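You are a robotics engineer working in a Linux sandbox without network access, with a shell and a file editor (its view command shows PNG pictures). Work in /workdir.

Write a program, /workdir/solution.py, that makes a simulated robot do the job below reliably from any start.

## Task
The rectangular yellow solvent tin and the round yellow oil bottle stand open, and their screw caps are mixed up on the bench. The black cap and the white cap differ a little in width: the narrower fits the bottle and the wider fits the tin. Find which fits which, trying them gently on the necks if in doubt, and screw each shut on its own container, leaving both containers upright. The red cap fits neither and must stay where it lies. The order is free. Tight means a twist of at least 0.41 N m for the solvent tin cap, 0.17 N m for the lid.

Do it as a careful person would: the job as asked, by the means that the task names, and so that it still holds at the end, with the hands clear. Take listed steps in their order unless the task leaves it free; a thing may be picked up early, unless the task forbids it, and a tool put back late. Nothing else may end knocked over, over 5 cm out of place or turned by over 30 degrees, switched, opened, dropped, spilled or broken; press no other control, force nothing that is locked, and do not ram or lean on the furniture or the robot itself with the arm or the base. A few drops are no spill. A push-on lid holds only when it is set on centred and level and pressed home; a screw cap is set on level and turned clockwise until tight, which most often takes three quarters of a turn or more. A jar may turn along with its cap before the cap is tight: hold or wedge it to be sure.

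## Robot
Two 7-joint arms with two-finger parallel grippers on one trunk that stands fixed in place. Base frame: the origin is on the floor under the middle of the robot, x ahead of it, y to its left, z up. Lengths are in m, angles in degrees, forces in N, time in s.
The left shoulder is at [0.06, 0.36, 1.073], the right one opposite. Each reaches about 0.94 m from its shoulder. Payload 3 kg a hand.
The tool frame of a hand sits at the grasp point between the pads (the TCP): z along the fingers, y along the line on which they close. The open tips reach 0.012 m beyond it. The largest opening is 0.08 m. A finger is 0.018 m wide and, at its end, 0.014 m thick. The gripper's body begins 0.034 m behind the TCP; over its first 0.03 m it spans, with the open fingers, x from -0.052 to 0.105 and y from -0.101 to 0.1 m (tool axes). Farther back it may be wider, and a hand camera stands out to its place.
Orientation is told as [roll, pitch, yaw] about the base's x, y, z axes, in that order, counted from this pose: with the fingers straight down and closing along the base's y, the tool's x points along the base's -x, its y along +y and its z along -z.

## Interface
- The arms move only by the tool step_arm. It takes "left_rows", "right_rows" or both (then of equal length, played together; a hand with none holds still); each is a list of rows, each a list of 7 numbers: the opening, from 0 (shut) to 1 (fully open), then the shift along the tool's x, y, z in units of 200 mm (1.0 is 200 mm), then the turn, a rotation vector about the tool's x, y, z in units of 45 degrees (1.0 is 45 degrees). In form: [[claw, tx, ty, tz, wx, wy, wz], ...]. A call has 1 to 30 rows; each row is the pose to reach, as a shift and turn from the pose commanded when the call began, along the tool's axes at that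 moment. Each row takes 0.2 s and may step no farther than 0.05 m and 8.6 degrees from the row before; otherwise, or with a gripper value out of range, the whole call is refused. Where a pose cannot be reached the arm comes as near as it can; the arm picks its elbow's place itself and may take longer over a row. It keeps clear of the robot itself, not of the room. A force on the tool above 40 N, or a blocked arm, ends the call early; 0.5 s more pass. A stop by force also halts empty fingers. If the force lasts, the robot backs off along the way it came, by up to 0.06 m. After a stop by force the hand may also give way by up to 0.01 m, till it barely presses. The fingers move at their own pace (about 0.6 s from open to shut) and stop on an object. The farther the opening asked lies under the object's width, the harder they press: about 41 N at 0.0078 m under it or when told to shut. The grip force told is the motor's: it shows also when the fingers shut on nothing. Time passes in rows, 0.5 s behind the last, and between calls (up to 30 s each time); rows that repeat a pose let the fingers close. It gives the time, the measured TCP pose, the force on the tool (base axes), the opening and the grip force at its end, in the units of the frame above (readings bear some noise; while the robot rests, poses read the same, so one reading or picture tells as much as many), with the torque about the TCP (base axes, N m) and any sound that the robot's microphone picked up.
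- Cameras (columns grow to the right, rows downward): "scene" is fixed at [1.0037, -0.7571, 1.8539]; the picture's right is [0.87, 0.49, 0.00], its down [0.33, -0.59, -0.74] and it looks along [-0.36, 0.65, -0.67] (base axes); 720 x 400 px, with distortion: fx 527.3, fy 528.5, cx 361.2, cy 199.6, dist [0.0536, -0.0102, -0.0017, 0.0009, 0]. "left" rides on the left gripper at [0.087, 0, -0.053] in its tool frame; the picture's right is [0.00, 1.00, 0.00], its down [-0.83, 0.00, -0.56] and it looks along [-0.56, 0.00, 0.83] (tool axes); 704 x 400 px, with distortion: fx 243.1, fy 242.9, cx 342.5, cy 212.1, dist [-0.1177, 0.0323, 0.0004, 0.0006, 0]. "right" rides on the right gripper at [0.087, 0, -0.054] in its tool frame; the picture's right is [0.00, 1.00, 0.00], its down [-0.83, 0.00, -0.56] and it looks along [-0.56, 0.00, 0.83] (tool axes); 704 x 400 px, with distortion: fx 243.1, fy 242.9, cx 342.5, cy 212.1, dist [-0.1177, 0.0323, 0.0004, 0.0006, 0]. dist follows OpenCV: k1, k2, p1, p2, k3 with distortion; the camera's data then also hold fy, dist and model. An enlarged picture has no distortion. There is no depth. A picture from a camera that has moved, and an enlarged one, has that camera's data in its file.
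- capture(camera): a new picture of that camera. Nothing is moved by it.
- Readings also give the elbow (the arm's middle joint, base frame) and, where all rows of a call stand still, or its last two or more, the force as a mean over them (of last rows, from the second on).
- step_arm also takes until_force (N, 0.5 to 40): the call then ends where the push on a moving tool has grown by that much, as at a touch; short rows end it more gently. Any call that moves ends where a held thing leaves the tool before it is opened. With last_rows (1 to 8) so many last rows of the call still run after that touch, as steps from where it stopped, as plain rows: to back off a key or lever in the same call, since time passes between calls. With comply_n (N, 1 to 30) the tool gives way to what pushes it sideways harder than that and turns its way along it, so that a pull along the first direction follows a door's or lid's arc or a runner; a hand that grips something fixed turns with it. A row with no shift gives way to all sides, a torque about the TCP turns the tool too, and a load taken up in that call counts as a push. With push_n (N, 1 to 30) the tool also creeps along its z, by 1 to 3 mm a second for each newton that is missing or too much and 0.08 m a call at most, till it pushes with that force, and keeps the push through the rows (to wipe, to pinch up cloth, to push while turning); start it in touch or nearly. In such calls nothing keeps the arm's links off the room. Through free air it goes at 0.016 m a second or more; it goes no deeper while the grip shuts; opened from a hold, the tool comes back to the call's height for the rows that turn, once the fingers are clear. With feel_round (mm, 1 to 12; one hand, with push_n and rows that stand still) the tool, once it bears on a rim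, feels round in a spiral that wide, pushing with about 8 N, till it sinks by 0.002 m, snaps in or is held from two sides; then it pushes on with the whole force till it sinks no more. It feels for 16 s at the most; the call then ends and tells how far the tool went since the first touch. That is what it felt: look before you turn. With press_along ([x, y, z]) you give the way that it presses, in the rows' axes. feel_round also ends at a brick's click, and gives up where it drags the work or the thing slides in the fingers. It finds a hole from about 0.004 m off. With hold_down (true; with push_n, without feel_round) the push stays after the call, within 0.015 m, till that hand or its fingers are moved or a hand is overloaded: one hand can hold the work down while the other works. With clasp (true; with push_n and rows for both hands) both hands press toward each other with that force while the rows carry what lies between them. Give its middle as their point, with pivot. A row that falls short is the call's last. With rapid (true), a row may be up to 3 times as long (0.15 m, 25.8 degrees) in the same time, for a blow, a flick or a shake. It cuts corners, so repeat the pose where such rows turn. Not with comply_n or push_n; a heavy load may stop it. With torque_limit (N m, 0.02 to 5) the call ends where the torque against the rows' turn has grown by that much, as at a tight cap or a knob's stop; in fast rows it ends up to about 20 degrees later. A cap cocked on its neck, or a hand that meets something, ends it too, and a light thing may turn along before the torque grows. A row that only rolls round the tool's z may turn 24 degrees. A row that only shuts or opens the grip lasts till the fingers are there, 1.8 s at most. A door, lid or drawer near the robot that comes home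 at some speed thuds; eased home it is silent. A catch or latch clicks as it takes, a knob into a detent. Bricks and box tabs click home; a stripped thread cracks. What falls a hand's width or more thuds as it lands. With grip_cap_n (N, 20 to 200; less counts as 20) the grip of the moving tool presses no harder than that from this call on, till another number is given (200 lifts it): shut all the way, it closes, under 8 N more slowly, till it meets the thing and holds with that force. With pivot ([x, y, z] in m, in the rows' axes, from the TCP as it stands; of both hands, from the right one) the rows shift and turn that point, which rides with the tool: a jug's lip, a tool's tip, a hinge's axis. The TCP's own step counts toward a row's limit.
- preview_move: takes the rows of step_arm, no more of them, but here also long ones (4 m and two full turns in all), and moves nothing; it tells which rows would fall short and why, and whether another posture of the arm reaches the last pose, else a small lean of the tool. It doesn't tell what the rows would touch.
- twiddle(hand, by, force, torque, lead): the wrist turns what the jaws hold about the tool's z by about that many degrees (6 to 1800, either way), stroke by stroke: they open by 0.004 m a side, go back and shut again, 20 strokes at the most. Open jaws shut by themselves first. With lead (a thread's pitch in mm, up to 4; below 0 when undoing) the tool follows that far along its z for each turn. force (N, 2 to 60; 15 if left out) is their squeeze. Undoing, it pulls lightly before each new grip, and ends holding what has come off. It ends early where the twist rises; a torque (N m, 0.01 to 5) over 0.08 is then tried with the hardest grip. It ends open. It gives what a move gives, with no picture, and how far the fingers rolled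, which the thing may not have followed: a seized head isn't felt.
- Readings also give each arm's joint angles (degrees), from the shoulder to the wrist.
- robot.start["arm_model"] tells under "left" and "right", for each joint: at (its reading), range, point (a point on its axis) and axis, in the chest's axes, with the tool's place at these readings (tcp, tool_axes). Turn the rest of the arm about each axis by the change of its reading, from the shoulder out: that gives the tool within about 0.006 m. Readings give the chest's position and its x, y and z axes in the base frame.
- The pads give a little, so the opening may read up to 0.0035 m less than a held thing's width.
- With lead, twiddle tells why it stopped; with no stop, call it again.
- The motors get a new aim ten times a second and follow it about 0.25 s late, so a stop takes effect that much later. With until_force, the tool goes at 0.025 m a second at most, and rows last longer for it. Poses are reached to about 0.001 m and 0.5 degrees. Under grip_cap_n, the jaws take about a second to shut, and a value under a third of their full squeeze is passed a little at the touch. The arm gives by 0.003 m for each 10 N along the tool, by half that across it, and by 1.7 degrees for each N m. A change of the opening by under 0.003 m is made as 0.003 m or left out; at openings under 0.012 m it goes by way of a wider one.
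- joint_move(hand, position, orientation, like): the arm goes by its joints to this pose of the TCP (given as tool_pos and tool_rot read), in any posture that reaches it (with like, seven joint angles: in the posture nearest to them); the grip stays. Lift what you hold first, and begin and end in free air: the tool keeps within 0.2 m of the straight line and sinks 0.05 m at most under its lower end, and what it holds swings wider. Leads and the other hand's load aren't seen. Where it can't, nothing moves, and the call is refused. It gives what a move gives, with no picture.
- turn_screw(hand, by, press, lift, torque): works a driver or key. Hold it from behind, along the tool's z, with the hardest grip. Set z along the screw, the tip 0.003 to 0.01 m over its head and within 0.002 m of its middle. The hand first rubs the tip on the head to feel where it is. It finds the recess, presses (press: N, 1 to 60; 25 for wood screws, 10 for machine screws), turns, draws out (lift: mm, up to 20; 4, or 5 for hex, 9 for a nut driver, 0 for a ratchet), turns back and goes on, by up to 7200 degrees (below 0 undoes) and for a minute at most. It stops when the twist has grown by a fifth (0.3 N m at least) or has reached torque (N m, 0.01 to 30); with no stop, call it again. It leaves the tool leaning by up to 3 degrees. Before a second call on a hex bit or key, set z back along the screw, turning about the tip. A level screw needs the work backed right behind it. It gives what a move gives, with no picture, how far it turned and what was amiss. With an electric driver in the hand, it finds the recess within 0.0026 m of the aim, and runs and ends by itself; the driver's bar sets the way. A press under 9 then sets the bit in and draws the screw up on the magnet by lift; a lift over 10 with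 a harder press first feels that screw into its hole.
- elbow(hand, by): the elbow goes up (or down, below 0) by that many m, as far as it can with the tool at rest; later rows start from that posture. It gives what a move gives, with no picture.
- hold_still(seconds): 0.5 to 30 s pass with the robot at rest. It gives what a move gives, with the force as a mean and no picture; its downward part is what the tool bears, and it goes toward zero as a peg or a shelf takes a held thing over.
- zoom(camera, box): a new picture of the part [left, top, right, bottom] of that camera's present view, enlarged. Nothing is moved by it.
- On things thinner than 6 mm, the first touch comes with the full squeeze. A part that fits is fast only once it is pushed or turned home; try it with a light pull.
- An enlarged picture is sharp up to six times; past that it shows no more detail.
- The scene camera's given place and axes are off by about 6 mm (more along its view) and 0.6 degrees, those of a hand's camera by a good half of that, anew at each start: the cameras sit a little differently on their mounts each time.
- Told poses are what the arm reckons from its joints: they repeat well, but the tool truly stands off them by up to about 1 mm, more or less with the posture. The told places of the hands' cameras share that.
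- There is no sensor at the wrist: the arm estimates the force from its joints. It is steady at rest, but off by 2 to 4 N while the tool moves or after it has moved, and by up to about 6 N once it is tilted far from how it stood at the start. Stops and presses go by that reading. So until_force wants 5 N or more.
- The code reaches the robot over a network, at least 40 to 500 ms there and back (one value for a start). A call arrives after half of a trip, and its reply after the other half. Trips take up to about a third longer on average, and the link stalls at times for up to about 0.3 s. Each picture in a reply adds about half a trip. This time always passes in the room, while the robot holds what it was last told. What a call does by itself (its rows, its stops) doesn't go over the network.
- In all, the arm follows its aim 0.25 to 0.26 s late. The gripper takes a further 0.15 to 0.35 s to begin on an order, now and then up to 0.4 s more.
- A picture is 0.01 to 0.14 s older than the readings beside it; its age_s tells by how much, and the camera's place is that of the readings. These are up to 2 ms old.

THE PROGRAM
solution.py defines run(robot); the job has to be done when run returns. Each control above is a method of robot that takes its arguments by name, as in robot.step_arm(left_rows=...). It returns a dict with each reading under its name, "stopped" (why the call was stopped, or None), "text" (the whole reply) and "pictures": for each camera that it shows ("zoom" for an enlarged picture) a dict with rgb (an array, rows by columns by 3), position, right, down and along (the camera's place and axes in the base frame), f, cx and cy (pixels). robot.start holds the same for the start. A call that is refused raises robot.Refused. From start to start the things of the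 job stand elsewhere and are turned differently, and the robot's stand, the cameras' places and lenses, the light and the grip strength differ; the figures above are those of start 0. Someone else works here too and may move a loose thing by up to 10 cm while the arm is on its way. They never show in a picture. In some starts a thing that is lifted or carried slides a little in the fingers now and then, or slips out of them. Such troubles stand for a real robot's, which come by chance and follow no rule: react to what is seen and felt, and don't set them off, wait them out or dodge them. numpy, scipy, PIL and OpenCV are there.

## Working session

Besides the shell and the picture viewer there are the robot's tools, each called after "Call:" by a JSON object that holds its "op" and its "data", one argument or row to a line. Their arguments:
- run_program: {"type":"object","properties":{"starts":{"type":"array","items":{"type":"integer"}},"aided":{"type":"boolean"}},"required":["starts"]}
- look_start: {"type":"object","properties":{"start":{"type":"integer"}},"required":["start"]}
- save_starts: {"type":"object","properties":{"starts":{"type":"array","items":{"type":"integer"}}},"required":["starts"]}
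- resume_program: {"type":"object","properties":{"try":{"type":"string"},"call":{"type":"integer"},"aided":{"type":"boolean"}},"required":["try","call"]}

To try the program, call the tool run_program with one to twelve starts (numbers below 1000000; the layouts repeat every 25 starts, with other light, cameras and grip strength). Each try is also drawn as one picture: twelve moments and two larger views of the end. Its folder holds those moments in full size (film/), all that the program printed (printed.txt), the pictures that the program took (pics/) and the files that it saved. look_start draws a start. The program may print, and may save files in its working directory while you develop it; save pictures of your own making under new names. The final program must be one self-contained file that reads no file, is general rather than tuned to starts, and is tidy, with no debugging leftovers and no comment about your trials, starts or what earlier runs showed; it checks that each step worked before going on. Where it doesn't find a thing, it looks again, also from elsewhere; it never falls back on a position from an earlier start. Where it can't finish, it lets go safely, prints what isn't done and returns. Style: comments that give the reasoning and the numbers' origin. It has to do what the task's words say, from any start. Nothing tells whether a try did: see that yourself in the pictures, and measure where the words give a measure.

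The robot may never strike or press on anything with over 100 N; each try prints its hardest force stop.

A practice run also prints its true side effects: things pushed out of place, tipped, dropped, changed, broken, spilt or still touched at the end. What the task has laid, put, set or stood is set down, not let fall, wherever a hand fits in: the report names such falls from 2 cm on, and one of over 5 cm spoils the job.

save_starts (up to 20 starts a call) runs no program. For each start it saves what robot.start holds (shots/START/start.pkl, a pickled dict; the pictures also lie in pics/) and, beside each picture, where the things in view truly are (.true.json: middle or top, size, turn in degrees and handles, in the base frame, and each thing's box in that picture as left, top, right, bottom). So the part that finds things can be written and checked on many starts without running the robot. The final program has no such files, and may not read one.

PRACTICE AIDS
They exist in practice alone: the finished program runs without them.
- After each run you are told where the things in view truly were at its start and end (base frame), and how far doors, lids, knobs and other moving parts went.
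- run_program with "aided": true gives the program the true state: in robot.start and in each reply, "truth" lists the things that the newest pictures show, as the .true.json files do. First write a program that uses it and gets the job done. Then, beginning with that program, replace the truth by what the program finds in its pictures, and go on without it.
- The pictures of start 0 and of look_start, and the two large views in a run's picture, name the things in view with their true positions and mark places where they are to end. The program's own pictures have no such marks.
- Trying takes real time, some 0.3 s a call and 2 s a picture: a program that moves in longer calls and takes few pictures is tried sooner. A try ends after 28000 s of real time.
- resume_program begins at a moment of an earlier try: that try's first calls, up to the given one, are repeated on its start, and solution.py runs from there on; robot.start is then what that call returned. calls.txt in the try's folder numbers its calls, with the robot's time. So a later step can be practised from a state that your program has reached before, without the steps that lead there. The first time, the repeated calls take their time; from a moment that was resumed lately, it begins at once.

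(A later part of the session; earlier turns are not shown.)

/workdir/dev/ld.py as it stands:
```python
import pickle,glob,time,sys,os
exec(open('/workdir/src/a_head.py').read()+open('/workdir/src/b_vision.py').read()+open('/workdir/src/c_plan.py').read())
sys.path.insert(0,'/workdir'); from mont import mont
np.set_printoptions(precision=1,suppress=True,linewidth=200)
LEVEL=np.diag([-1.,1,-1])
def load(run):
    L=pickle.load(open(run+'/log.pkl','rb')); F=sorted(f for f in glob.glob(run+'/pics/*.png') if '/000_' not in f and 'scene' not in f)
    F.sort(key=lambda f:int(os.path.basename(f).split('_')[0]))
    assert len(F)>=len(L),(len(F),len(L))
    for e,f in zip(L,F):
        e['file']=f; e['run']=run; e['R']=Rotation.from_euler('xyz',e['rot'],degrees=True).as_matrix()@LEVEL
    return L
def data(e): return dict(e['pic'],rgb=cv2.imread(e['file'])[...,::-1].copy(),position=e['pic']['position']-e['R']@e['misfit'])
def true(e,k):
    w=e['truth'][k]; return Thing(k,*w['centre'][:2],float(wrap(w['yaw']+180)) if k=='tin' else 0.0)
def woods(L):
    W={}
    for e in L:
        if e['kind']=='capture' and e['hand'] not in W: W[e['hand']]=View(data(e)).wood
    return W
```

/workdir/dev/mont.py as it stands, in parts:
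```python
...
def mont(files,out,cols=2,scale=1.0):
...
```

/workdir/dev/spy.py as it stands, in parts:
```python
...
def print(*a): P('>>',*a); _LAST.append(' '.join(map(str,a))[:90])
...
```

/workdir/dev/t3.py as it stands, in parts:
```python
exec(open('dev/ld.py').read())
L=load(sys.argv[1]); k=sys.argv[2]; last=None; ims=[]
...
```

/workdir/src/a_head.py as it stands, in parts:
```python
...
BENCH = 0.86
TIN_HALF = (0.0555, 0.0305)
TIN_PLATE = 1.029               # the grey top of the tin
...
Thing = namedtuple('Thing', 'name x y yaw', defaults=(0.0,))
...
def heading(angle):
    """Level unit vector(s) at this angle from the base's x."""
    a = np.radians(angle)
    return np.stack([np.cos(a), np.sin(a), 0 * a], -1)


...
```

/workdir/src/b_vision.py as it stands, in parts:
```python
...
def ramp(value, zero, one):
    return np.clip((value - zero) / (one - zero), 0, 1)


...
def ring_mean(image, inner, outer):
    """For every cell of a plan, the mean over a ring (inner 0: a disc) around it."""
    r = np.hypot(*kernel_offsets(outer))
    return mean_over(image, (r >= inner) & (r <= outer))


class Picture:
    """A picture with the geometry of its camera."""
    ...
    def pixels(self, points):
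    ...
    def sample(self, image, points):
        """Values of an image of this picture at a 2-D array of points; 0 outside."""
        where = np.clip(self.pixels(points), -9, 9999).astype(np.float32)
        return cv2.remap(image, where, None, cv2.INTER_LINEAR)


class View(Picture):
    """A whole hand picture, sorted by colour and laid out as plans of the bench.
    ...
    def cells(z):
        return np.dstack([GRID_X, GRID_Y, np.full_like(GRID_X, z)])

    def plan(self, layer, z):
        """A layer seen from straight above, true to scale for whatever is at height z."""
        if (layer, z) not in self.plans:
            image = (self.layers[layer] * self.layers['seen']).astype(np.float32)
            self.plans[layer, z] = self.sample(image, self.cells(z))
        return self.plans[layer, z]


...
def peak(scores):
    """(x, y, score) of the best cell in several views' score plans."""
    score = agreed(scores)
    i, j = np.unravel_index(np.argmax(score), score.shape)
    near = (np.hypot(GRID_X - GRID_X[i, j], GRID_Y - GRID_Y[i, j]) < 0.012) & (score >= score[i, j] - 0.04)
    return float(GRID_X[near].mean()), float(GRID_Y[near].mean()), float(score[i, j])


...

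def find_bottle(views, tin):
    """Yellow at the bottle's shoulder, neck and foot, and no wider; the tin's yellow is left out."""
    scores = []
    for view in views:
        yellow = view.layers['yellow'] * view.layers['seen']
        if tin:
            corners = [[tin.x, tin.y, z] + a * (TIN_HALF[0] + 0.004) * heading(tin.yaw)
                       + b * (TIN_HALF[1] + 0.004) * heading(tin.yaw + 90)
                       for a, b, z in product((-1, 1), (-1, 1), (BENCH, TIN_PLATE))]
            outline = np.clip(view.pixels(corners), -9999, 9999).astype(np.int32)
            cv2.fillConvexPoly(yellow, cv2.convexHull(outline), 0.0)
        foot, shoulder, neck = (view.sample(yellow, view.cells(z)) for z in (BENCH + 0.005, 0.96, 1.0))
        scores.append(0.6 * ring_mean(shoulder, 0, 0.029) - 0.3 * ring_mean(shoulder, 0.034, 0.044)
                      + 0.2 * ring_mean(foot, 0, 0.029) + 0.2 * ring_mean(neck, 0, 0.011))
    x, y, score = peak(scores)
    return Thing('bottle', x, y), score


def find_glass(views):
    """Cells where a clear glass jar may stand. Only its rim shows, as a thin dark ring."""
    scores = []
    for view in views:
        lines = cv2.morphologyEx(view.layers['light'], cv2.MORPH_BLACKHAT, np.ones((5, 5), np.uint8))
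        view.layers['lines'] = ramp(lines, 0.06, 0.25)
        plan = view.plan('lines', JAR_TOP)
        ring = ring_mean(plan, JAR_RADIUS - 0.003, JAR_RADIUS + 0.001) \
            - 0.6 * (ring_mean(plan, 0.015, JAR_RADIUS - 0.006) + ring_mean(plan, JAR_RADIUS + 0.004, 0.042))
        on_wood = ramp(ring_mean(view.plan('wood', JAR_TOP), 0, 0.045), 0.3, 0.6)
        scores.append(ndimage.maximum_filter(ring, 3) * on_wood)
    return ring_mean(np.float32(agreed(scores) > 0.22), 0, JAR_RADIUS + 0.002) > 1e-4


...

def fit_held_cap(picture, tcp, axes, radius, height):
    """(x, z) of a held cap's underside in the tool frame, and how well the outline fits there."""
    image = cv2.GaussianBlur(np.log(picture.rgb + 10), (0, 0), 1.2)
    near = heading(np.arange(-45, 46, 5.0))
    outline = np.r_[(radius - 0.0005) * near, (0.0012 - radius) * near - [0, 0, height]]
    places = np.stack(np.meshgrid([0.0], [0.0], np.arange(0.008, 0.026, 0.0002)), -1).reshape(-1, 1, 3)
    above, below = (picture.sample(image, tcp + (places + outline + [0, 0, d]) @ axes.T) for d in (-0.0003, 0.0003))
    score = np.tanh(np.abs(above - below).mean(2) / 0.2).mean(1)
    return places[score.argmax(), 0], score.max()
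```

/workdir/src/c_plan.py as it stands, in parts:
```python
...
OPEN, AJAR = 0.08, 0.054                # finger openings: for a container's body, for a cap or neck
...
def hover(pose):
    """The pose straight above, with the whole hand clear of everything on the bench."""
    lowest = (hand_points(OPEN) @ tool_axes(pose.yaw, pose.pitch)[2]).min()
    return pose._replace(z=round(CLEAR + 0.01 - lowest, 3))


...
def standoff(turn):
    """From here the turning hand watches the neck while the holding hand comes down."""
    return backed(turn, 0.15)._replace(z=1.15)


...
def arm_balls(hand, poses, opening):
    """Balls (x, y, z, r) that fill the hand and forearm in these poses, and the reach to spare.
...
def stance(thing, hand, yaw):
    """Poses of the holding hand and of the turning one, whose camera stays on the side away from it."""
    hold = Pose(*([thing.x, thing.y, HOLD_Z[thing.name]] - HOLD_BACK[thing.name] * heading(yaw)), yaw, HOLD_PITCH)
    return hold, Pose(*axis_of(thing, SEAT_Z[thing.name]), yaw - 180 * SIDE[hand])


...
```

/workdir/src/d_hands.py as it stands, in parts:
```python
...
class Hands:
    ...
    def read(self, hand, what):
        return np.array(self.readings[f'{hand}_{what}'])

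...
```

```bash
cd /workdir; cat runs/016_start4/out.txt | sed 's/\[\]//g'
```

```text
s 0 turn 0.34 hold 0.51 0.51 [-0.1 -1.9  1.4] 30.7 [-109.0] 
open 0 turn 0.33 hold 0.52 0.52 [-0.4 -2.1  1.8] 31.3  
grip 0 turn 0.34 hold 0.50 0.50 [-0.6 -2.   1.8] 18.4  
0 30 turn 0.24 hold 0.44 0.44 [-1.  -2.1  1.4] 19.0  
0 60 turn 0.29 hold 0.65 0.65 [ 0.4 -3.4  1.9] 18.7 [-169.0] 
open -0 turn 0.30 hold 0.73 0.73 [ 0.7 -3.6  2.1] 0.1  
grip 0 turn 0.17 hold 0.73 0.75 [ 3.7 -4.2  1.8] 18.8  
1 30 turn 0.27 hold 0.76 0.77 [ 1.3 -4.   2. ] 18.0  
1 60 turn 0.26 hold 0.78 0.78 [ 0.7 -3.6  2.3] 18.9 [131.0] 
open -0 turn 0.05 hold 0.76 0.77 [ 1.2 -4.8  1.8] 0.1  
grip -0 turn 0.18 hold 0.77 0.77 [ 0.4 -4.6  2.2] 20.7  
2 30 turn 0.31 hold 0.76 0.77 [ 1.1 -3.8  2.6] 20.2  
2 60 turn 0.11 hold 0.73 0.74 [ 1.  -3.4  4.3] 20.2 [71.0] 
open -0 turn 0.29 hold 0.69 0.70 [ 1.4 -4.4  3.1] 0.0  
grip 0 turn 0.28 hold 0.71 0.72 [ 1.5 -4.4  3.3] 20.1  
3 6 turn 0.26 hold 0.69 0.70 [ 0.9 -3.6  3.1] 19.9  
3 12 turn 0.23 hold 0.66 0.66 [ 0.2 -3.9  3.3] 20.4 [59.0] 
3 18 turn 0.31 hold 0.67 0.67 [ 0.6 -4.1  2.8] 19.7  
3 24 turn 0.34 hold 0.65 0.65 [ 0.7 -3.9  3.3] 20.2 [47.0] 
3 30 turn 0.18 hold 0.67 0.67 [ 0.5 -4.2  2.8] 20.8  
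3 36 turn 0.32 hold 0.69 0.70 [ 0.7 -4.2  2.8] 20.0 [35.0] 
3 42 turn 0.20 hold 0.67 0.67 [ 0.6 -4.   2.6] 20.4  
3 48 turn 0.33 hold 0.70 0.70 [ 0.4 -4.1  2.5] 20.4 [23.0] 
3 54 turn 0.27 hold 0.68 0.68 [-0.8 -3.3  2.6] 19.7  
3 60 turn 0.04 hold 0.72 0.72 [-0.5 -2.8  2.5] 20.6 [11.0] 
open -0 turn 0.14 hold 0.69 0.70 [ 0.8 -4.3  2.5] 0.0  
grip -0 turn 0.15 hold 0.68 0.69 [ 0.9 -4.2  2.4] 20.4  
4 6 turn 0.22 hold 0.64 0.64 [-0.1 -4.6  2.1] 20.9  
4 12 turn 0.20 hold 0.53 0.53 [-0.7 -4.3  2.1] 20.7 [-1.0] 
4 18 turn 0.36 hold 0.51 0.51 [-0.5 -4.5  2.2] 21.0  
4 24 turn 0.28 hold 0.40 0.39 [-1.9 -4.4  2.2] 20.1 [-13.0] 
4 30 turn 0.41 hold 0.37 0.36 [-1.5 -4.4  2.3] 20.6  
4 36 turn 0.67 hold 0.33 0.32 [-2.4 -5.2  1.7] 18.6 [-20.0] 
4 42 turn 0.39 hold 0.42 0.41 [-1.8 -4.5  1.8] 18.0  
4 48 turn 0.62 hold 0.38 0.37 [-2.4 -4.9  2.2] 17.2 [-20.0] 
4 53 turn 0.51 hold 0.34 0.33 [-1.9 -3.9  2.4] 18.0  
4 60 turn 0.45 hold 0.37 0.36 [-2.1 -4.2  1.8] 18.4 [-20.0] 
open 0 turn 0.20 hold 0.74 0.75 [ 1.3 -4.   2.1] 0.1  
grip 0 turn 0.28 hold 0.73 0.74 [ 1.  -4.1  1.8] 20.0  
5 5 turn 0.70 hold 0.39 0.39 [ 0.3 -4.8  1.4] 18.1  
5 12 turn 0.62 hold 0.44 0.44 [ 0.1 -5.5  1.5] 18.0 [-20.0] 
5 17 turn 0.54 hold 0.49 0.49 [-0.3 -4.6  1.7] 17.7  
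5 23 turn 0.67 hold 0.49 0.49 [-0.6 -4.   1.9] 16.9 [-20.0] 
5 29 turn 0.37 hold 0.42 0.42 [ 0.1 -3.9  1.8] 18.0  
5 35 turn 0.49 hold 0.45 0.45 [-1.5 -4.5  1.8] 18.4 [-20.0] 
5 42 turn 0.36 hold 0.61 0.61 [-0.8 -4.3  1.7] 17.7  
5 47 turn 0.53 hold 0.49 0.49 [ 0.5 -3.6  1.6] 17.3 [-20.0] 
5 53 turn 0.64 hold 0.44 0.43 [-1.8 -3.5  1.4] 18.2  
5 60 turn 0.42 hold 0.53 0.53 [-1.2 -3.2  1.8] 18.2 [-20.0] 
open -0 turn 0.09 hold 0.84 0.85 [ 2.1 -3.4  1.7] 0.1  
grip 0 turn 0.19 hold 0.87 0.88 [ 1.8 -3.2  1.5] 31.0  
6 5 turn 0.59 hold 0.24 0.25 [ 2.  -3.5  1.3] 30.6  
6 11 turn 0.72 hold 0.26 0.27 [ 1.  -4.7  1. ] 30.6 [-20.0] 
6 17 turn 0.66 hold 0.32 0.32 [ 0.4 -4.6  1.5] 30.8  
6 23 turn 0.70 hold 0.22 0.22 [-0.3 -3.2  1.3] 30.6 [-20.0] 
6 29 turn 0.82 hold 0.15 0.15 [-0.8 -3.3  1.3] 31.1  
6 35 turn 0.80 hold 0.22 0.22 [-0.9 -3.9  1.4] 30.5 [-20.0] 
6 41 turn 0.63 hold 0.41 0.42 [ 1.3 -3.4  1.5] 31.0  
6 47 turn 0.58 hold 0.36 0.36 [-1.  -4.1  1.5] 31.4 [-20.0] 
6 53 turn 1.00 hold 0.19 0.19 [-0.8 -3.8  1.3] 31.2  
6 59 turn 0.51 hold 0.46 0.46 [-0.5 -4.   1.5] 31.1 [-20.0] 
open -0 turn 0.07 hold 0.74 0.75 [ 1.4 -3.6  1.2] 0.0  
grip -0 turn 0.14 hold 0.71 0.72 [ 1.6 -4.4  1. ] 31.7  
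7 5 turn 0.53 hold 0.21 0.22 [ 1.8 -3.4  1. ] 31.1  
7 11 turn 0.72 hold 0.25 0.26 [ 1.  -4.5  1.2] 30.4 [-20.0] 
7 17 turn 0.54 hold 0.40 0.41 [ 1.1 -4.4  1.5] 30.9  
7 23 turn 0.71 hold 0.33 0.33 [-0.1 -4.   1.3] 30.7 [-20.0] 
7 29 turn 0.74 hold 0.26 0.26 [ 0.  -3.9  1.5] 31.0  
7 35 turn 0.78 hold 0.38 0.38 [-0.7 -4.1  1.4] 30.1 [-20.0] 
7 41 turn 0.47 hold 0.31 0.31 [-1.2 -3.5  1.7] 31.3  
7 47 turn 0.56 hold 0.28 0.28 [-1.1 -3.4  1.9] 30.9 [-20.0] 
7 53 turn 0.80 hold 0.13 0.12 [-2.4 -3.6  1.7] 30.7  
7 59 turn 0.74 hold 0.30 0.30 [-0.7 -3.   1.4] 30.7 [-20.0] 
```

```bash
cd /workdir; cat mont.py; cat > dev/t4.py <<'EOF'
exec(open('dev/ld.py').read())
ims=[]
for run in sys.argv[1:]:
    L=load(run); n=0
    for e in L:
        b=e['truth'].get('black')
        if e['kind']=='capture' and b and b['centre'][2]>0.99:
            P=Picture(data(e)); t=true(e,'bottle')
            px=P.pixels([t.x,t.y,0.97])
            if 60<px[0]<640 and 40<px[1]<330 and ('look' in e['tag'] or n<3):
                n+=1
                if n>6: break
                im=cv2.imread(e['file']); x,y=px.astype(int); im=cv2.copyMakeBorder(im,80,80,80,80,0)[y:y+160,x:x+160]
                im=cv2.resize(im,None,fx=1.6,fy=1.6,interpolation=cv2.INTER_CUBIC); cv2.putText(im,run[-1]+' '+str(e['n'])+e['tag'][-14:],(2,12),0,0.4,(255,255,255)); ims.append(im)
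mont(ims[:24],'v/a.png',6,1)
EOF
python3 dev/t4.py runs/014_start1 runs/014_start2 runs/014_start3 runs/014_start4 runs/014_start0
```

```text
import sys,numpy as np,cv2
def mont(files,out,cols=2,scale=1.0):
    ims=[cv2.imread(f) if isinstance(f,str) else f for f in files]
    h=max(i.shape[0] for i in ims); w=max(i.shape[1] for i in ims)
    rows=(len(ims)+cols-1)//cols
    M=np.zeros((rows*h,cols*w,3),np.uint8)
    for k,i in enumerate(ims):
        M[(k//cols)*h:(k//cols)*h+i.shape[0],(k%cols)*w:(k%cols)*w+i.shape[1]]=i
    if scale!=1: M=cv2.resize(M,None,fx=scale,fy=scale,interpolation=cv2.INTER_AREA if scale<1 else cv2.INTER_CUBIC)
    cv2.imwrite(out,M)
if __name__=='__main__':
    mont(sys.argv[4:],sys.argv[1],int(sys.argv[2]),float(sys.argv[3]))
```

View /workdir/v/a.png

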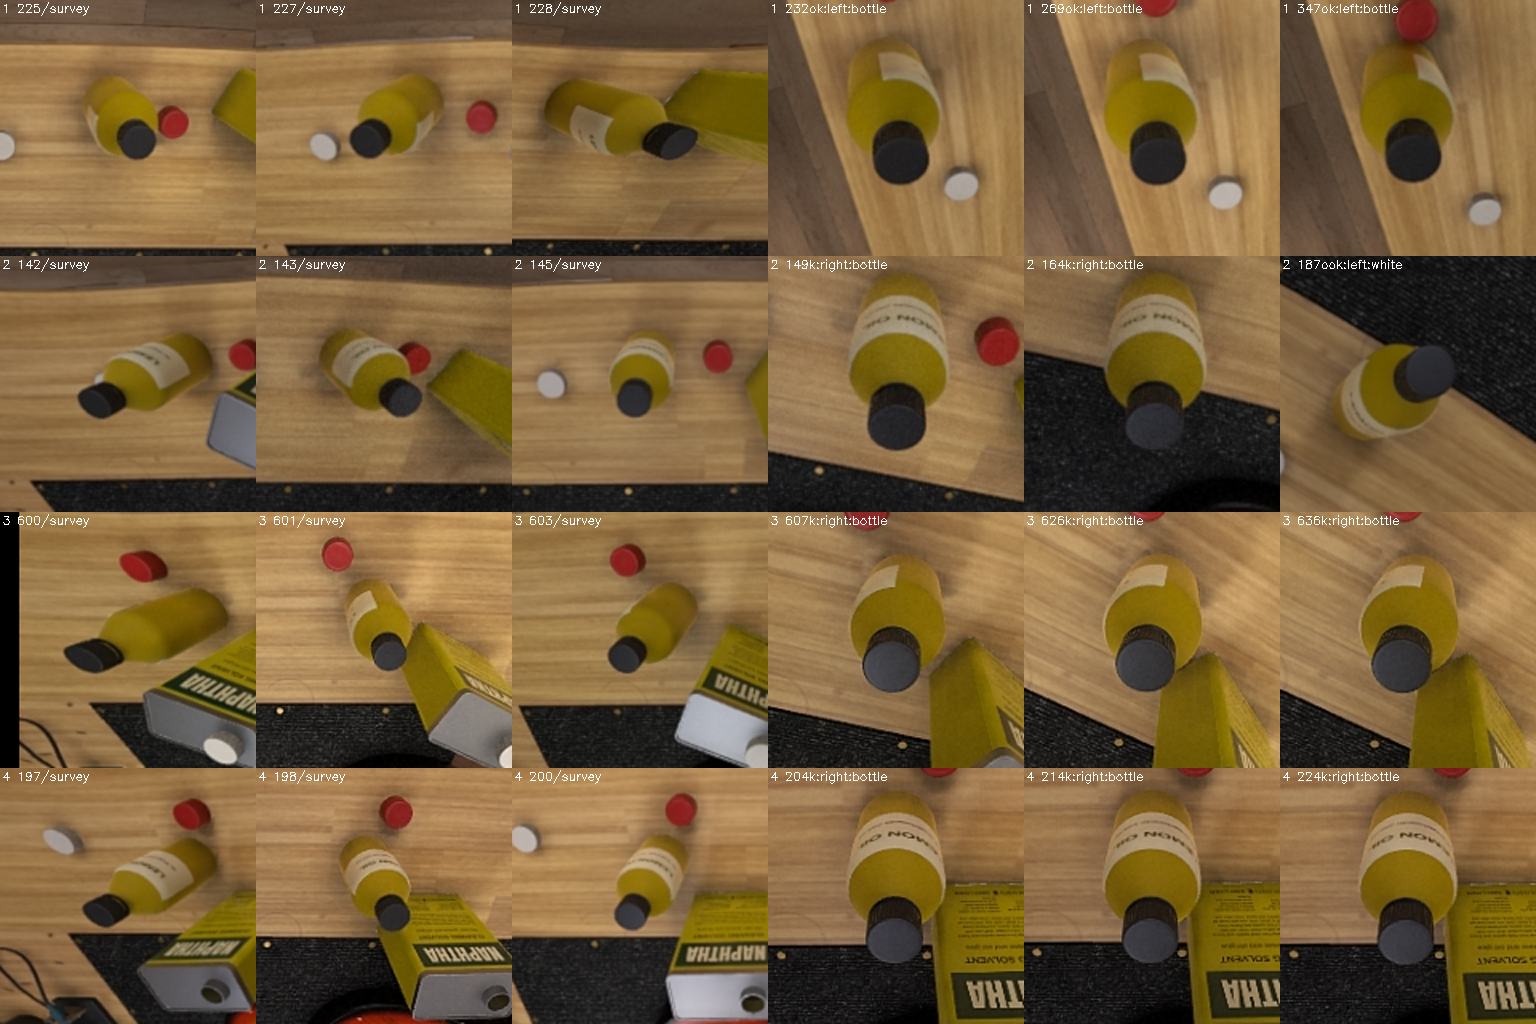

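```bash
cd /workdir; python3 - <<'EOF'
import re
p='src/b_vision.py'; s=open(p).read()
a=s.index('def find_bottle'); b=s.index('def find_glass')
s=s[:a]+'''def find_bottle(views, tin, cap=None):
    """Yellow at the bottle's shoulder and foot, and no wider, under a yellow neck or a cap of this colour."""
    scores = []
    for view in views:
        yellow = view.layers['yellow'] * view.layers['seen']
        if tin:     # its yellow is left out
            corners = [[tin.x, tin.y, z] + a * (TIN_HALF[0] + 0.004) * heading(tin.yaw)
                       + b * (TIN_HALF[1] + 0.004) * heading(tin.yaw + 90)
                       for a, b, z in product((-1, 1), (-1, 1), (BENCH, TIN_PLATE))]
            outline = np.clip(view.pixels(corners), -9999, 9999).astype(np.int32)
            cv2.fillConvexPoly(yellow, cv2.convexHull(outline), 0.0)
        foot, shoulder, neck = (view.sample(yellow, view.cells(z)) for z in (BENCH + 0.005, 0.965, 1.002))
        body = ring_mean(shoulder, 0, 0.029)
        top = 0.2 * ring_mean(neck, 0, 0.011)
        if cap:     # it hides up to half of the shoulder
            top = 0.4 * ramp(body, 0.15, 0.4) * ring_mean(view.plan(cap, 1.004), 0, 0.014)
        scores.append(0.6 * body - 0.3 * ring_mean(shoulder, 0.034, 0.044) + 0.2 * ring_mean(foot, 0, 0.029) + top)
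    x, y, score = peak(scores)
    return Thing('bottle', x, y), score


'''+s[b:]
a=s.index('def fit_held_cap')
s=s[:a]+'''def contrast(picture, outlines, normals):
    """How sharply the colour changes across each of some outlines, from 0 to 1."""
    image = cv2.GaussianBlur(np.log(picture.rgb + 10), (0, 0), 1.2)
    outside, inside = (picture.sample(image, outlines + d * normals) for d in (0.0003, -0.0003))
    return np.tanh(np.abs(outside - inside).mean(2) / 0.2).mean(1)


def fit_closed_cap(picture, guess, radius, height, reach=0.014):
    """The middle of the top of a cap on its neck, or None. Its outline is its near lower and far upper edge."""
    towards = picture.origin - guess
    near = heading(np.degrees(np.arctan2(towards[1], towards[0])) + np.arange(-88, 89, 8.0))
    outline = np.r_[radius * near - [0, 0, height], -radius * near]
    span = np.arange(-reach, reach, 0.0003)
    places = guess + np.stack(np.meshgrid(span, span, [0.0]), -1).reshape(-1, 1, 3)
    score = contrast(picture, places + outline, np.r_[near, -near])
    fit_closed_cap.last = score.max()
    return places[score.argmax(), 0] if score.max() > 0.3 else None


def held_cap_depth(picture, tcp, axes, radius, height):
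    """How far a held cap's underside lies beyond the TCP; the cap may have slid in the fingers."""
    near = heading(np.arange(-45, 46, 5.0))
    outline = np.r_[(radius - 0.0005) * near, (0.0012 - radius) * near - [0, 0, height]]
    depths = np.arange(0.008, 0.026, 0.0002)
    outlines = tcp + (outline + np.outer(depths, [0, 0, 1])[:, None]) @ axes.T
    return depths[contrast(picture, outlines, axes[:, 2]).argmax()]
'''
open(p,'w').write(s)
EOF
cat > dev/t5.py <<'EOF'
exec(open('dev/ld.py').read())
for run in sys.argv[1:]:
    L=load(run); W=woods(L); grp=[]; S=[];K=[]
    for e in L:
        b=e['truth'].get('black')
        if e['kind']=='capture' and b and b['centre'][2]>0.99:
            t=true(e,'bottle'); tin=true(e,'tin')
            if 'survey' in e['tag']:
                grp.append(View(data(e),W[e['hand']]))
                if len(grp)==4 and len(S)<5:
                    f,s=find_bottle(grp,tin,'black'); S.append('%.0f,%.0f(%.2f)'%((f.x-t.x)*1e3,(f.y-t.y)*1e3,s)); grp=[]
            elif e['tag'].endswith('bottle') and len(K)<6:
                v=View(data(e),W[e['hand']]); f,s=find_bottle([v],tin,'black'); c=fit_closed_cap(v,np.array([f.x,f.y,1.0115]),0.015,0.016)
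                K.append('%.0f,%.0f(%.2f)'%((f.x-t.x)*1e3,(f.y-t.y)*1e3,s)+'>'+(str((c[:2]-[t.x,t.y])*1e3) if c is not None else '')+'%.2f'%fit_closed_cap.last)
            if 'survey' not in e['tag']: grp=[]
    print(run[-6:],'survey',*S); print('   look',*K)
EOF
python3 dev/t5.py runs/014_start[0-4] runs/014_start[78]
```

```text
start0 survey -1,-0(0.94) -1,-1(0.96) -1,0(0.97) -1,-1(0.96) -0,-1(0.96)
   look -0,-1(0.84)>[-0.4  1.8]0.70 -0,-1(0.85)>[0.2 1.2]0.69 -1,1(0.86)>[-0.2  2. ]0.70 -1,-0(0.86)>[-0.1  0.7]0.67 -0,0(0.86)>[0.5 0.9]0.70 -1,-1(0.87)>[0.4 0.6]0.70
start1 survey -2,-2(0.95) -2,-2(0.91) -3,0(0.90) -1,0(0.86) -2,0(0.89)
   look -2,1(0.87)>[-0.8  2.7]0.67 -2,0(0.86)>[-0.3  1.7]0.66 -2,1(0.88)>[-0.4  2.8]0.66 -1,1(0.89)>[0.3 2.3]0.65 -1,0(0.90)>[0.3 1.8]0.65 -1,2(0.88)>[0.1 2.3]0.63
start2 survey 1,-1(0.95) 2,-5(1.06) 2,-4(1.05) 2,-5(1.05) 1,-4(1.05)
   look -2,0(0.86)>[-1.9 -0.4]0.68 -1,1(0.88)>[-2.7  0.4]0.47
start3 survey 0,-1(1.01) 1,-2(1.00) 1,-2(1.00) 1,-2(1.00)
   look -3,-1(0.89)>[-2.4 -1.3]0.52 -2,-1(0.88)>[-2.4 -2.6]0.53 -1,-1(0.89)>[-1.8 -2.5]0.55 -2,-1(0.88)>[-2.2 -1.7]0.53
start4 survey -2,3(0.98) -2,3(0.98) -2,3(0.98) -2,3(0.98) -2,3(0.98)
   look 1,-1(0.82)>[-0.8 -1.6]0.62 1,-2(0.81)>[-1.  -1.8]0.62 1,-1(0.83)>[-0.2 -1.3]0.62 1,-2(0.83)>[-0.3 -2.1]0.62 1,-1(0.83)>[-0.5 -1.9]0.63 1,-2(0.82)>[-1.3 -1.8]0.63
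start7 survey
   look
start8 survey
   look
```

```bash
cd /workdir; python3 - <<'EOF'
p='src/b_vision.py'; s=open(p).read()
a=s.index('def contrast')
s=s[:a]+'''def held_cap_depth(picture, tcp, axes, radius, height):
    """How far beyond the TCP a held cap's underside lies, by its outline; it may have slid in the fingers."""
    image = cv2.GaussianBlur(np.log(picture.rgb + 10), (0, 0), 1.2)
    near = heading(np.arange(-45, 46, 5.0))
    outline = np.r_[(radius - 0.0005) * near, (0.0012 - radius) * near - [0, 0, height]]
    depths = np.arange(0.008, 0.026, 0.0002)
    outlines = tcp + (outline + np.outer(depths, [0, 0, 1])[:, None]) @ axes.T
    above, below = (picture.sample(image, outlines + d * axes[:, 2]) for d in (-0.0003, 0.0003))
    return depths[np.tanh(np.abs(above - below).mean(2) / 0.2).mean(1).argmax()]


'''
open(p,'w').write(s)
EOF
grep -v "sight\|calib" runs/014_start8/printed.txt | cut -c1-260 | head -24; grep -h "grip [lr]" runs/014*/printed.txt | awk '{$1="";$2="";print}' | sort | uniq | awk 'NR%5==0' | head -30; python3 - <<'EOF'
import pickle
s=pickle.load(open('/workdir/shots/0/start.pkl','rb'))
print([j['range'] for j in s['arm_model']['left']['joints']] if 'joints' in s['arm_model']['left'] else s['arm_model']['left'])
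EOF
```

```text
   12 #7 survey tin:1.8,-2.0,1° bot:3.9,-7.1 whi:0.3,-8.2 bla:-0.8,-5.2 red:-1.2,-4.8
the black cap is 29.6 mm wide and goes on the bottle, the white cap is 32.7 mm wide and goes on the tin
   62 #34 survey tin:0.1,-1.1,1° bot:0.2,-2.5 whi:-0.8,-2.4 bla:0.4,-3.1 red:-1.5,-4.0
   62 #34 PLAN 0s [l bot 60 c0.1]
   62 #34 CLOSE [l bot 60 c0.1]
Starting over: the left hand fell short
  107 #57 survey tin:0.1,-1.1,1° bot:-0.5,-1.3 whi:-0.8,-2.4 bla:0.4,-3.1 red:-1.4,-4.2
  107 #57 PLAN 0s [l bot 60 c0.1]
  107 #57 CLOSE [l bot 60 c0.1]
Starting over: the left hand fell short
  153 #80 survey tin:0.1,-1.1,1° bot:0.1,-1.3 whi:-0.8,-2.4 bla:0.4,-3.1 red:-0.9,-5.1
  153 #80 PLAN 0s [l bot 60 c0.1]
  153 #80 CLOSE [l bot 60 c0.1]
Starting over: the left hand fell short
  197 #103 survey tin:0.1,-1.1,1° bot:-0.1,-1.1 whi:-0.8,-2.4 bla:0.4,-3.1 red:-1.1,-5.4
  197 #103 PLAN 0s [l bot 60 c0.1]
  197 #103 CLOSE [l bot 60 c0.1]
Starting over: the left hand fell short
  242 #126 survey tin:0.1,-1.1,1° bot:-0.3,-1.1 whi:-0.8,-2.4 bla:0.4,-3.1 red:-1.1,-4.6
  242 #126 PLAN 0s [l bot 60 c0.1]
  242 #126 CLOSE [l bot 60 c0.1]
Starting over: the left hand fell short
  289 #149 survey tin:0.1,-1.1,1° bot:-0.5,-1.2 whi:-0.8,-2.4 bla:0.4,-3.1 red:-1.2,-5.1
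  289 #149 PLAN 0s [l bot 60 c0.1]
  grip left 0.0612 [ 2.7 29.2 18. 106.7 92.3 47.2 -132.3] [ 28.1 32.4 131.1]
  grip left 0.0612 [ 6.8 39.9 22.5 91.3 88.6 38.3 -126.2] [ 31.6 29.8 126.6]
  grip right 0.0594 [ -0.7 21.7 13.9 120.8 96. 54. -139.9] [ 25.2 -34.3 133.7]
  grip right 0.0596 [ 6.1 29.4 25.7 110.9 105.1 38.1 -141.8] [ 27.5 -30.1 131.2]
  grip right 0.0605 [ 2.8 34.2 18.8 102.2 92.4 45. -133. ] [ 30.1 -32.1 129. ]
  grip right 0.061 [ 17.1 52.6 26.5 73.2 70.7 40.5 -113.8] [ 33.2 -23.8 120.6]
  grip right 0.0611 [ 8.4 36.3 25.1 100.3 99.7 35.1 -136.3] [ 29.9 -28.9 128.4]
  grip right 0.0612 [ 10.1 34. 29. 81.9 -16.5 68.3 2.2] [ 28.6 -27.9 129.5]
  grip right 0.0612 [ 3.4 18.8 27.3 120.9 135.9 30.1 -157.6] [ 22.9 -31.2 134.8]
  grip right 0.0612 [ 4.4 22.6 19.9 116.7 100.6 45.4 -138.1] [ 25. -31.7 133.5]
{'at': [10.38, 3.6, 4.47, 83.81, -0.29, 92.51, 14.81], 'range': [[-164.0, 164.0], [-99.0, 99.0], [-164.0, 164.0], [6.0, 174.0], [-164.0, 164.0], [-33.0, 179.0], [-209.0, 119.0]], 'point': [[0.06, 0.36, 0.0], [0.06, 0.36, 0.0], [0.0795, 0.3564, 0.3154], [0.1591, 0.3353, 0.3102], [0.5265, 0.2385, 0.41], [0.5265, 0.2385, 0.41], [0.6117, 0.216, 0.3031]], 'axis': [[0.0, 0.0, -1.0], [0.1801, 0.9836, 0.0], [-0.0618, 0.0113, -0.998], [0.256, 0.9667, -0.0049], [-0.9657, 0.2555, -0.0453], [0.2558, 0.9667, 0.0001], [-0.0016, 0.0003, 1.0]], 'slides': [False, False, False, False, False, False, False], 'tcp': [0.6119, 0.216, 0.2031], 'tool_axes': [[-1.0, 0.0001, -0.0016], [0.0001, 1.0, -0.0003], [0.0016, -0.0003, -1.0]]}
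```

```bash
cd /workdir; head -22 runs/014_start8/printed.txt | cut -c1-200 | tail -12; sed -n 34,56p runs/014_start8/calls.txt | tr '\n' ';'; cat > /tmp/q.py <<'EOF'
exec(open('dev/ld.py').read())
L=load('runs/014_start8')
for e in L:
    if 34<e['n']<56: print(e['n'],e['tag'],e['pos'],e['rot'],e['world']['bottle'])
t=Thing(*L[-1]['world']['bottle']); hold,turn=stance(t,'left',60); print(hold,turn,hover(turn),standoff(turn))
for p in (turn,hover(turn),hover(turn)._replace(z=1.15),standoff(turn)): print(p,arm_balls('left',np.array([p]),AJAR)[1])
EOF
python3 /tmp/q.py
```

```text
   46 #26    sight l black ('0.4,-3.1', 'r14.81') 0.90 1.00
the black cap is 29.6 mm wide and goes on the bottle, the white cap is 32.7 mm wide and goes on the tin
   62 #34 survey tin:0.1,-1.1,1° bot:0.2,-2.5 whi:-0.8,-2.4 bla:0.4,-3.1 red:-1.5,-4.0
   62 #34 PLAN 0s [l bot 60 c0.1]
   62 #34 CLOSE [l bot 60 c0.1]
   69 #38    sight l bottle ('-0.9,-0.8', 'r10.70') 0.88 0.86
   76 #41    sight l bottle ('-0.7,-1.5', 'r10.69') 0.98 1.00
   79 #43    sight l bottle ('-0.3,-1.4', 'r10.73') 0.99 1.00
   82 #45    sight l bottle ('-0.8,-1.0', 'r10.75') 0.95 0.94
   82 #45   calib left bottle [ 0.5 -0.9 -2.5] res 0.32 -0.5,-1.3
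Starting over: the left hand fell short
  107 #57 survey tin:0.1,-1.1,1° bot:-0.5,-1.3 whi:-0.8,-2.4 bla:0.4,-3.1 red:-1.4,-4.2
34 61.7 s step_arm;35 65.1 s joint_move;36 69.0 s step_arm;37 69.2 s capture;38 69.8 s zoom;39 71.4 s step_arm;40 75.5 s step_arm;41 75.8 s zoom;42 79.4 s step_arm;43 79.6 s zoom;44 82.3 s step_arm;45 82.5 s zoom;46 84.0 s step_arm;47 85.6 s step_arm;48 89.8 s step_arm;49 90.8 s step_arm;50 94.8 s joint_move;51 98.2 s step_arm;52 98.5 s capture;53 98.8 s capture;54 102.1 s step_arm;55 102.3 s capture;56 102.6 s capture;37 /close/look:left:bottle [0.7488, 0.1072, 1.1369] [-0.3, -0.2, -120.3] ('bottle', np.float64(0.7502143229099145), np.float64(0.1085208494126363), 0.0)
38 /close/look:left:bottle/sight:left:bottle [0.7488, 0.1072, 1.1369] [-0.3, -0.2, -120.3] ('bottle', np.float64(0.7502143229099145), np.float64(0.1085208494126363), 0.0)
41 /close/calibrate:left:bottle/sight:left:bottle [0.7497, 0.1105, 1.064] [-0.2, -0.2, 0.4] ('bottle', np.float64(0.7491226492617387), np.float64(0.11016874033481593), 0.0)
43 /close/calibrate:left:bottle/sight:left:bottle [0.7481, 0.1103, 1.061] [0.0, 0.1, -60.3] ('bottle', np.float64(0.7492986692463952), np.float64(0.10946572420653908), 0.0)
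45 /close/calibrate:left:bottle/sight:left:bottle [0.7485, 0.1102, 1.0641] [-0.1, 0.1, -120.1] ('bottle', np.float64(0.7496505104542864), np.float64(0.1095801229391842), 0.0)
52 /survey [0.6407, 0.4202, 1.2698] [-0.3, 0.2, 0.0] ('bottle', np.float64(0.749535155757954), np.float64(0.10973550343268884), 0.0)
53 /survey [0.6395, -0.1201, 1.2692] [0.0, 0.0, -0.1] ('bottle', np.float64(0.749535155757954), np.float64(0.10973550343268884), 0.0)
55 /survey [0.6404, 0.1218, 1.2704] [0.2, 0.0, 0.1] ('bottle', np.float64(0.749535155757954), np.float64(0.10973550343268884), 0.0)
Pose(x=np.float64(0.7479126197201064), y=np.float64(0.10639780801586861), z=np.float64(0.953), yaw=60, pitch=70.0) Pose(x=np.float64(0.7499126197201064), y=np.float64(0.10986190963100637), z=np.float64(1.0144), yaw=-120, pitch=0.0) Pose(x=np.float64(0.7499126197201064), y=np.float64(0.10986190963100637), z=np.float64(1.097), yaw=-120, pitch=0.0) Pose(x=np.float64(0.8249126197201063), y=np.float64(0.23976572019867218), z=1.15, yaw=-120, pitch=0.0)
Pose(x=np.float64(0.7499126197201064), y=np.float64(0.10986190963100637), z=np.float64(1.0144), yaw=-120, pitch=0.0) 0.04731159024084686
Pose(x=np.float64(0.7499126197201064), y=np.float64(0.10986190963100637), z=np.float64(1.097), yaw=-120, pitch=0.0) 0.02407407948881579
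Pose(x=np.float64(0.7499126197201064), y=np.float64(0.10986190963100637), z=1.15, yaw=-120, pitch=0.0) 0.004458102995211655
Pose(x=np.float64(0.8249126197201063), y=np.float64(0.23976572019867218), z=1.15, yaw=-120, pitch=0.0) -0.03274490239562
```

```bash
cd /workdir; for s in 013_start12 014_start0 014_start4 014_start7 014_start3; do echo == $s; grep -h "Starting\|!\|PLAN\|CLOSE" runs/$s/printed.txt | cut -c1-200 | head -11; done; cat dev/tp.py
```

```text
== 013_start12
   12 #7 !MOVED pickup [0.685, -0.5, 0.868] -98.0 -> [0.745, -0.591, 0.868] -78.0 tilt 0 since 12.5 [0.4821, 0.4499, 1.1997] [0.4794, -0.4521, 1.2006]
   17 #8 !MOVED pickup [0.745, -0.591, 0.868] -78.0 -> [0.685, -0.5, 0.868] -98.0 tilt 0 since 12.5 [0.6571, 0.038, 1.1119] [0.4797, -0.4525, 1.2003]
   17 #8 !MOVED pickup [0.685, -0.5, 0.868] -98.0 -> [0.745, -0.591, 0.868] -78.0 tilt 0 since 16.7 [0.6571, 0.038, 1.1119] [0.4797, -0.4525, 1.2003]
   17 #9 !MOVED pickup [0.745, -0.591, 0.868] -78.0 -> [0.685, -0.5, 0.868] -98.0 tilt 0 since 16.7 [0.6571, 0.038, 1.1119] [0.4797, -0.4525, 1.2003]
   17 #9 !MOVED pickup [0.685, -0.5, 0.868] -98.0 -> [0.745, -0.591, 0.868] -78.0 tilt 0 since 16.7 [0.6571, 0.038, 1.1119] [0.4797, -0.4525, 1.2003]
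   20 #10 !MOVED pickup [0.745, -0.591, 0.868] -78.0 -> [0.685, -0.5, 0.868] -98.0 tilt 0 since 16.7 [0.6585, 0.0351, 1.1092] [0.4795, -0.4524, 1.2004]
   20 #10 !MOVED pickup [0.685, -0.5, 0.868] -98.0 -> [0.745, -0.591, 0.868] -78.0 tilt 0 since 20.5 [0.6585, 0.0351, 1.1092] [0.4795, -0.4524, 1.2004]
   20 #11 !MOVED pickup [0.745, -0.591, 0.868] -78.0 -> [0.685, -0.5, 0.868] -98.0 tilt 0 since 20.5 [0.6585, 0.0351, 1.1092] [0.4795, -0.4524, 1.2004]
   20 #11 !MOVED pickup [0.685, -0.5, 0.868] -98.0 -> [0.745, -0.591, 0.868] -78.0 tilt 0 since 20.5 [0.6585, 0.0351, 1.1092] [0.4795, -0.4524, 1.2004]
   23 #12 !MOVED pickup [0.745, -0.591, 0.868] -78.0 -> [0.685, -0.5, 0.868] -98.0 tilt 0 since 20.5 [0.6595, 0.0355, 1.1102] [0.4796, -0.4524, 1.2004]
   23 #12 !MOVED pickup [0.685, -0.5, 0.868] -98.0 -> [0.745, -0.591, 0.868] -78.0 tilt 0 since 23.4 [0.6595, 0.0355, 1.1102] [0.4796, -0.4524, 1.2004]
== 014_start0
   59 #34 PLAN 1s Rbot>(0.65,-0.10) [l bot 75 c0.0]
   90 #50 CLOSE [l bot 75 c0.0]
Starting over: row 1 steps farther than a row can; nothing moved
  335 #191 !MOVED bottle [0.65, -0.107, 0.935] 150.0 -> [0.654, -0.111, 0.934] 151.0 tilt 0 since 333.4 [0.481, 0.4502, 1.1998] [0.6472, -0.1086, 0.952]
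  354 #201 PLAN 0s [l bot 75 c0.1]
  354 #201 CLOSE [l bot 75 c0.1]
Starting over: row 1 steps farther than a row can; nothing moved
  477 #272 PLAN 0s [l bot 75 c0.3]
  477 #272 CLOSE [l bot 75 c0.3]
Starting over: row 1 steps farther than a row can; nothing moved
  626 #362 PLAN 0s [l bot 75 c0.2]
== 014_start4
   63 #34 PLAN 1s Lbot>(0.73,-0.00)p20 [l bot 75 c0.4]
  100 #53 CLOSE [l bot 75 c0.4]
Starting over: the black seems to have been moved
  130 #66 PLAN 0s [l bot 75 c0.5]
  130 #66 CLOSE [l bot 75 c0.5]
  197 #96 !STOP stopped in row 9 (left hand): the held thing left the tool; the commanded pose is now the measured one
  197 #96 !TEXT heard: thud
Starting over: the cap has slipped out
  232 #114 PLAN 0s [l bot 75 c0.5]
  232 #114 CLOSE [l bot 75 c0.5]
  415 #202 PLAN 20s Rbot>(0.79,-0.15)p20 Rwhi>(0.63,0.15)p20H LtinN>(0.75,0.10,-16)p20 [l tin 75 c0.0]
== 014_start7
   57 #34 PLAN 1s Rbot>(0.71,-0.03) [l bot 75 c0.0]
   87 #52 CLOSE [l bot 75 c0.0]
  147 #82 !STOP stopped in row 3 (left hand): the held thing left the tool; the commanded pose is now the measured one
  147 #82 !TEXT heard: thud
Starting over: the left hand was stopped: stopped in row 3 (left hand): the held thing left the tool; the commanded pose is now the measured one
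  181 #101 PLAN 87s Ltin>(0.83,0.15,+0)p20 Rwhi>(0.67,-0.10)p20 Lbla>(0.79,0.35)p20 [l bot 90 c0.7]
Starting over: the black is not where it was
  310 #158 PLAN 71s Rbot>(0.79,-0.00)p20 Lwhi>(0.67,0.40)p-35H Ltin>(0.69,0.23,-73)p20 [l tin 90 c0.3]
  451 #215 CLOSE [l tin 90 c0.3]
Starting over: row 1 steps farther than a row can; nothing moved
Starting over: cannot find: black
== 014_start3
   66 #34 PLAN 4s Rtin>(0.74,-0.07,+31)p35 [r tin -75 c0.5]
  106 #51 CLOSE [r tin -75 c0.5]
  301 #155 !MOVED tin [0.72, -0.063, 0.952] -101.0 -> [0.723, -0.059, 0.955] -101.0 tilt 4 since 297.4 [0.7294, -0.0232, 0.9752] [0.7296, -0.0519, 1.0536]
Starting over: the right hand shut to 0 mm, not on what it was meant to take
  314 #163 !MOVED tin [0.72, -0.058, 0.954] -102.0 -> [0.724, -0.059, 0.954] -101.0 tilt 2 since 310.7 [0.7296, -0.0233, 0.9742] [0.7377, -0.052, 1.0523]
  342 #176 PLAN 0s [r tin -100 c0.1]
  342 #176 CLOSE [r tin -100 c0.1]
Starting over: row 1 steps farther than a row can; nothing moved
  450 #235 PLAN 1s Rtin>(0.66,-0.00,+49) [r tin -75 c0.0]
  487 #253 CLOSE [r tin -75 c0.0]
Starting over: row 1 steps farther than a row can; nothing moved
import pickle,glob,time,sys
exec(open('src/a_head.py').read()+open('src/b_vision.py').read()+open('src/c_plan.py').read())
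sys.path.insert(0,'dev'); from lay import layout
def make(n,rng=None):
    W=layout(n); wx,wy=W['white']['centre'][:2]; xe=round(wx-0.12,2) if n!=10 else 0.63
    world={'white':Thing('white',wx,wy),'black':Thing('black',wx,wy+0.42),'red':Thing('red',wx-0.03,wy+0.2),
      'tin':Thing('tin',*W['tin']['centre'][:2],float(wrap(W['tin']['yaw']+180))),'bottle':Thing('bottle',*W['bottle']['centre'][:2])}
    jy=W['jar']['centre'][1] if 'jar' in W else -0.35
    bare=(GRID_X>xe)&~((GRID_X>xe+0.26)&(GRID_Y>jy+0.17))&(np.hypot(GRID_X-xe-0.13,GRID_Y-jy)>0.035)&(box_distance(GRID_X-xe-0.155,GRID_Y-jy+0.1,90,(0.042,0.015))>0)
    if rng is not None:
        for _ in range(200):
            k=rng.choice(['tin','bottle','white','black']); a=rng.uniform(0,360); d=rng.uniform(0.04,0.1)*heading(a); t=world[k]
            t=Thing(k,t.x+d[0],t.y+d[1],float(wrap(t.yaw+(rng.uniform(-40,40) if k=='tin' else 0))))
            if Planner(bare,xe,{},{}).room(Haul(k,((t.x,t.y,BENCH,t.yaw),)),[o for o in world.values() if o.name!=k])>0.01: world[k]=t; break
    return world,bare,xe
def sim(n,rng=None):
    world,bare,xe=make(n,rng); caps={'tin':'white','bottle':'black'}; out=[]; t0=time.time(); homes={k:world[k] for k in CONTAINERS}; ns=0
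    while True:
        Pl=Planner(bare,xe,caps,homes); P=Pl.close_one(world) if caps else Pl.put_back(world)
        if P==[]: break
        if not P: out.append('FAIL %s'%[(t.name,round(float(t.x),3),round(float(t.y),3),round(t.yaw)) for t in world.values()]); break
        for s in P:
            if isinstance(s,Shift):
                g=s.grasp; ns+=1
                out.append('%s%s%s>(%.2f,%.2f%s)%s%s'%(g.hand[0].upper(),s.thing.name[:3],'N' if s.thing.name=='tin' and g.opening==AJAR else '',s.goal.x,s.goal.y,',%+d'%wrap(s.goal.yaw-s.thing.yaw) if s.thing.name=='tin' else '','p%d'%g.pose.pitch if g.pose.pitch else '','H' if s.way[0].z-g.pose.z>0.02 else ''))
                e=np.random.normal(0,0.002,2); world[s.goal.name]=Thing(s.goal.name,s.goal.x+e[0],s.goal.y+e[1],float(wrap(s.goal.yaw+(np.random.normal(0,1) if s.goal.name=='tin' else 0))))
            else:
                out.append('[%s %s %d c%.1f]'%(s.hand[0],s.thing.name[:3],s.yaw,s.cost)); del world[caps.pop(s.thing.name)]
    print(n,'%.0fs'%(time.time()-t0),ns,' '.join(out),flush=True)
if __name__=='__main__':
    for n in range(int(sys.argv[1]),int(sys.argv[2])): sim(n%25,np.random.default_rng(n) if n>=25 else None)
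```

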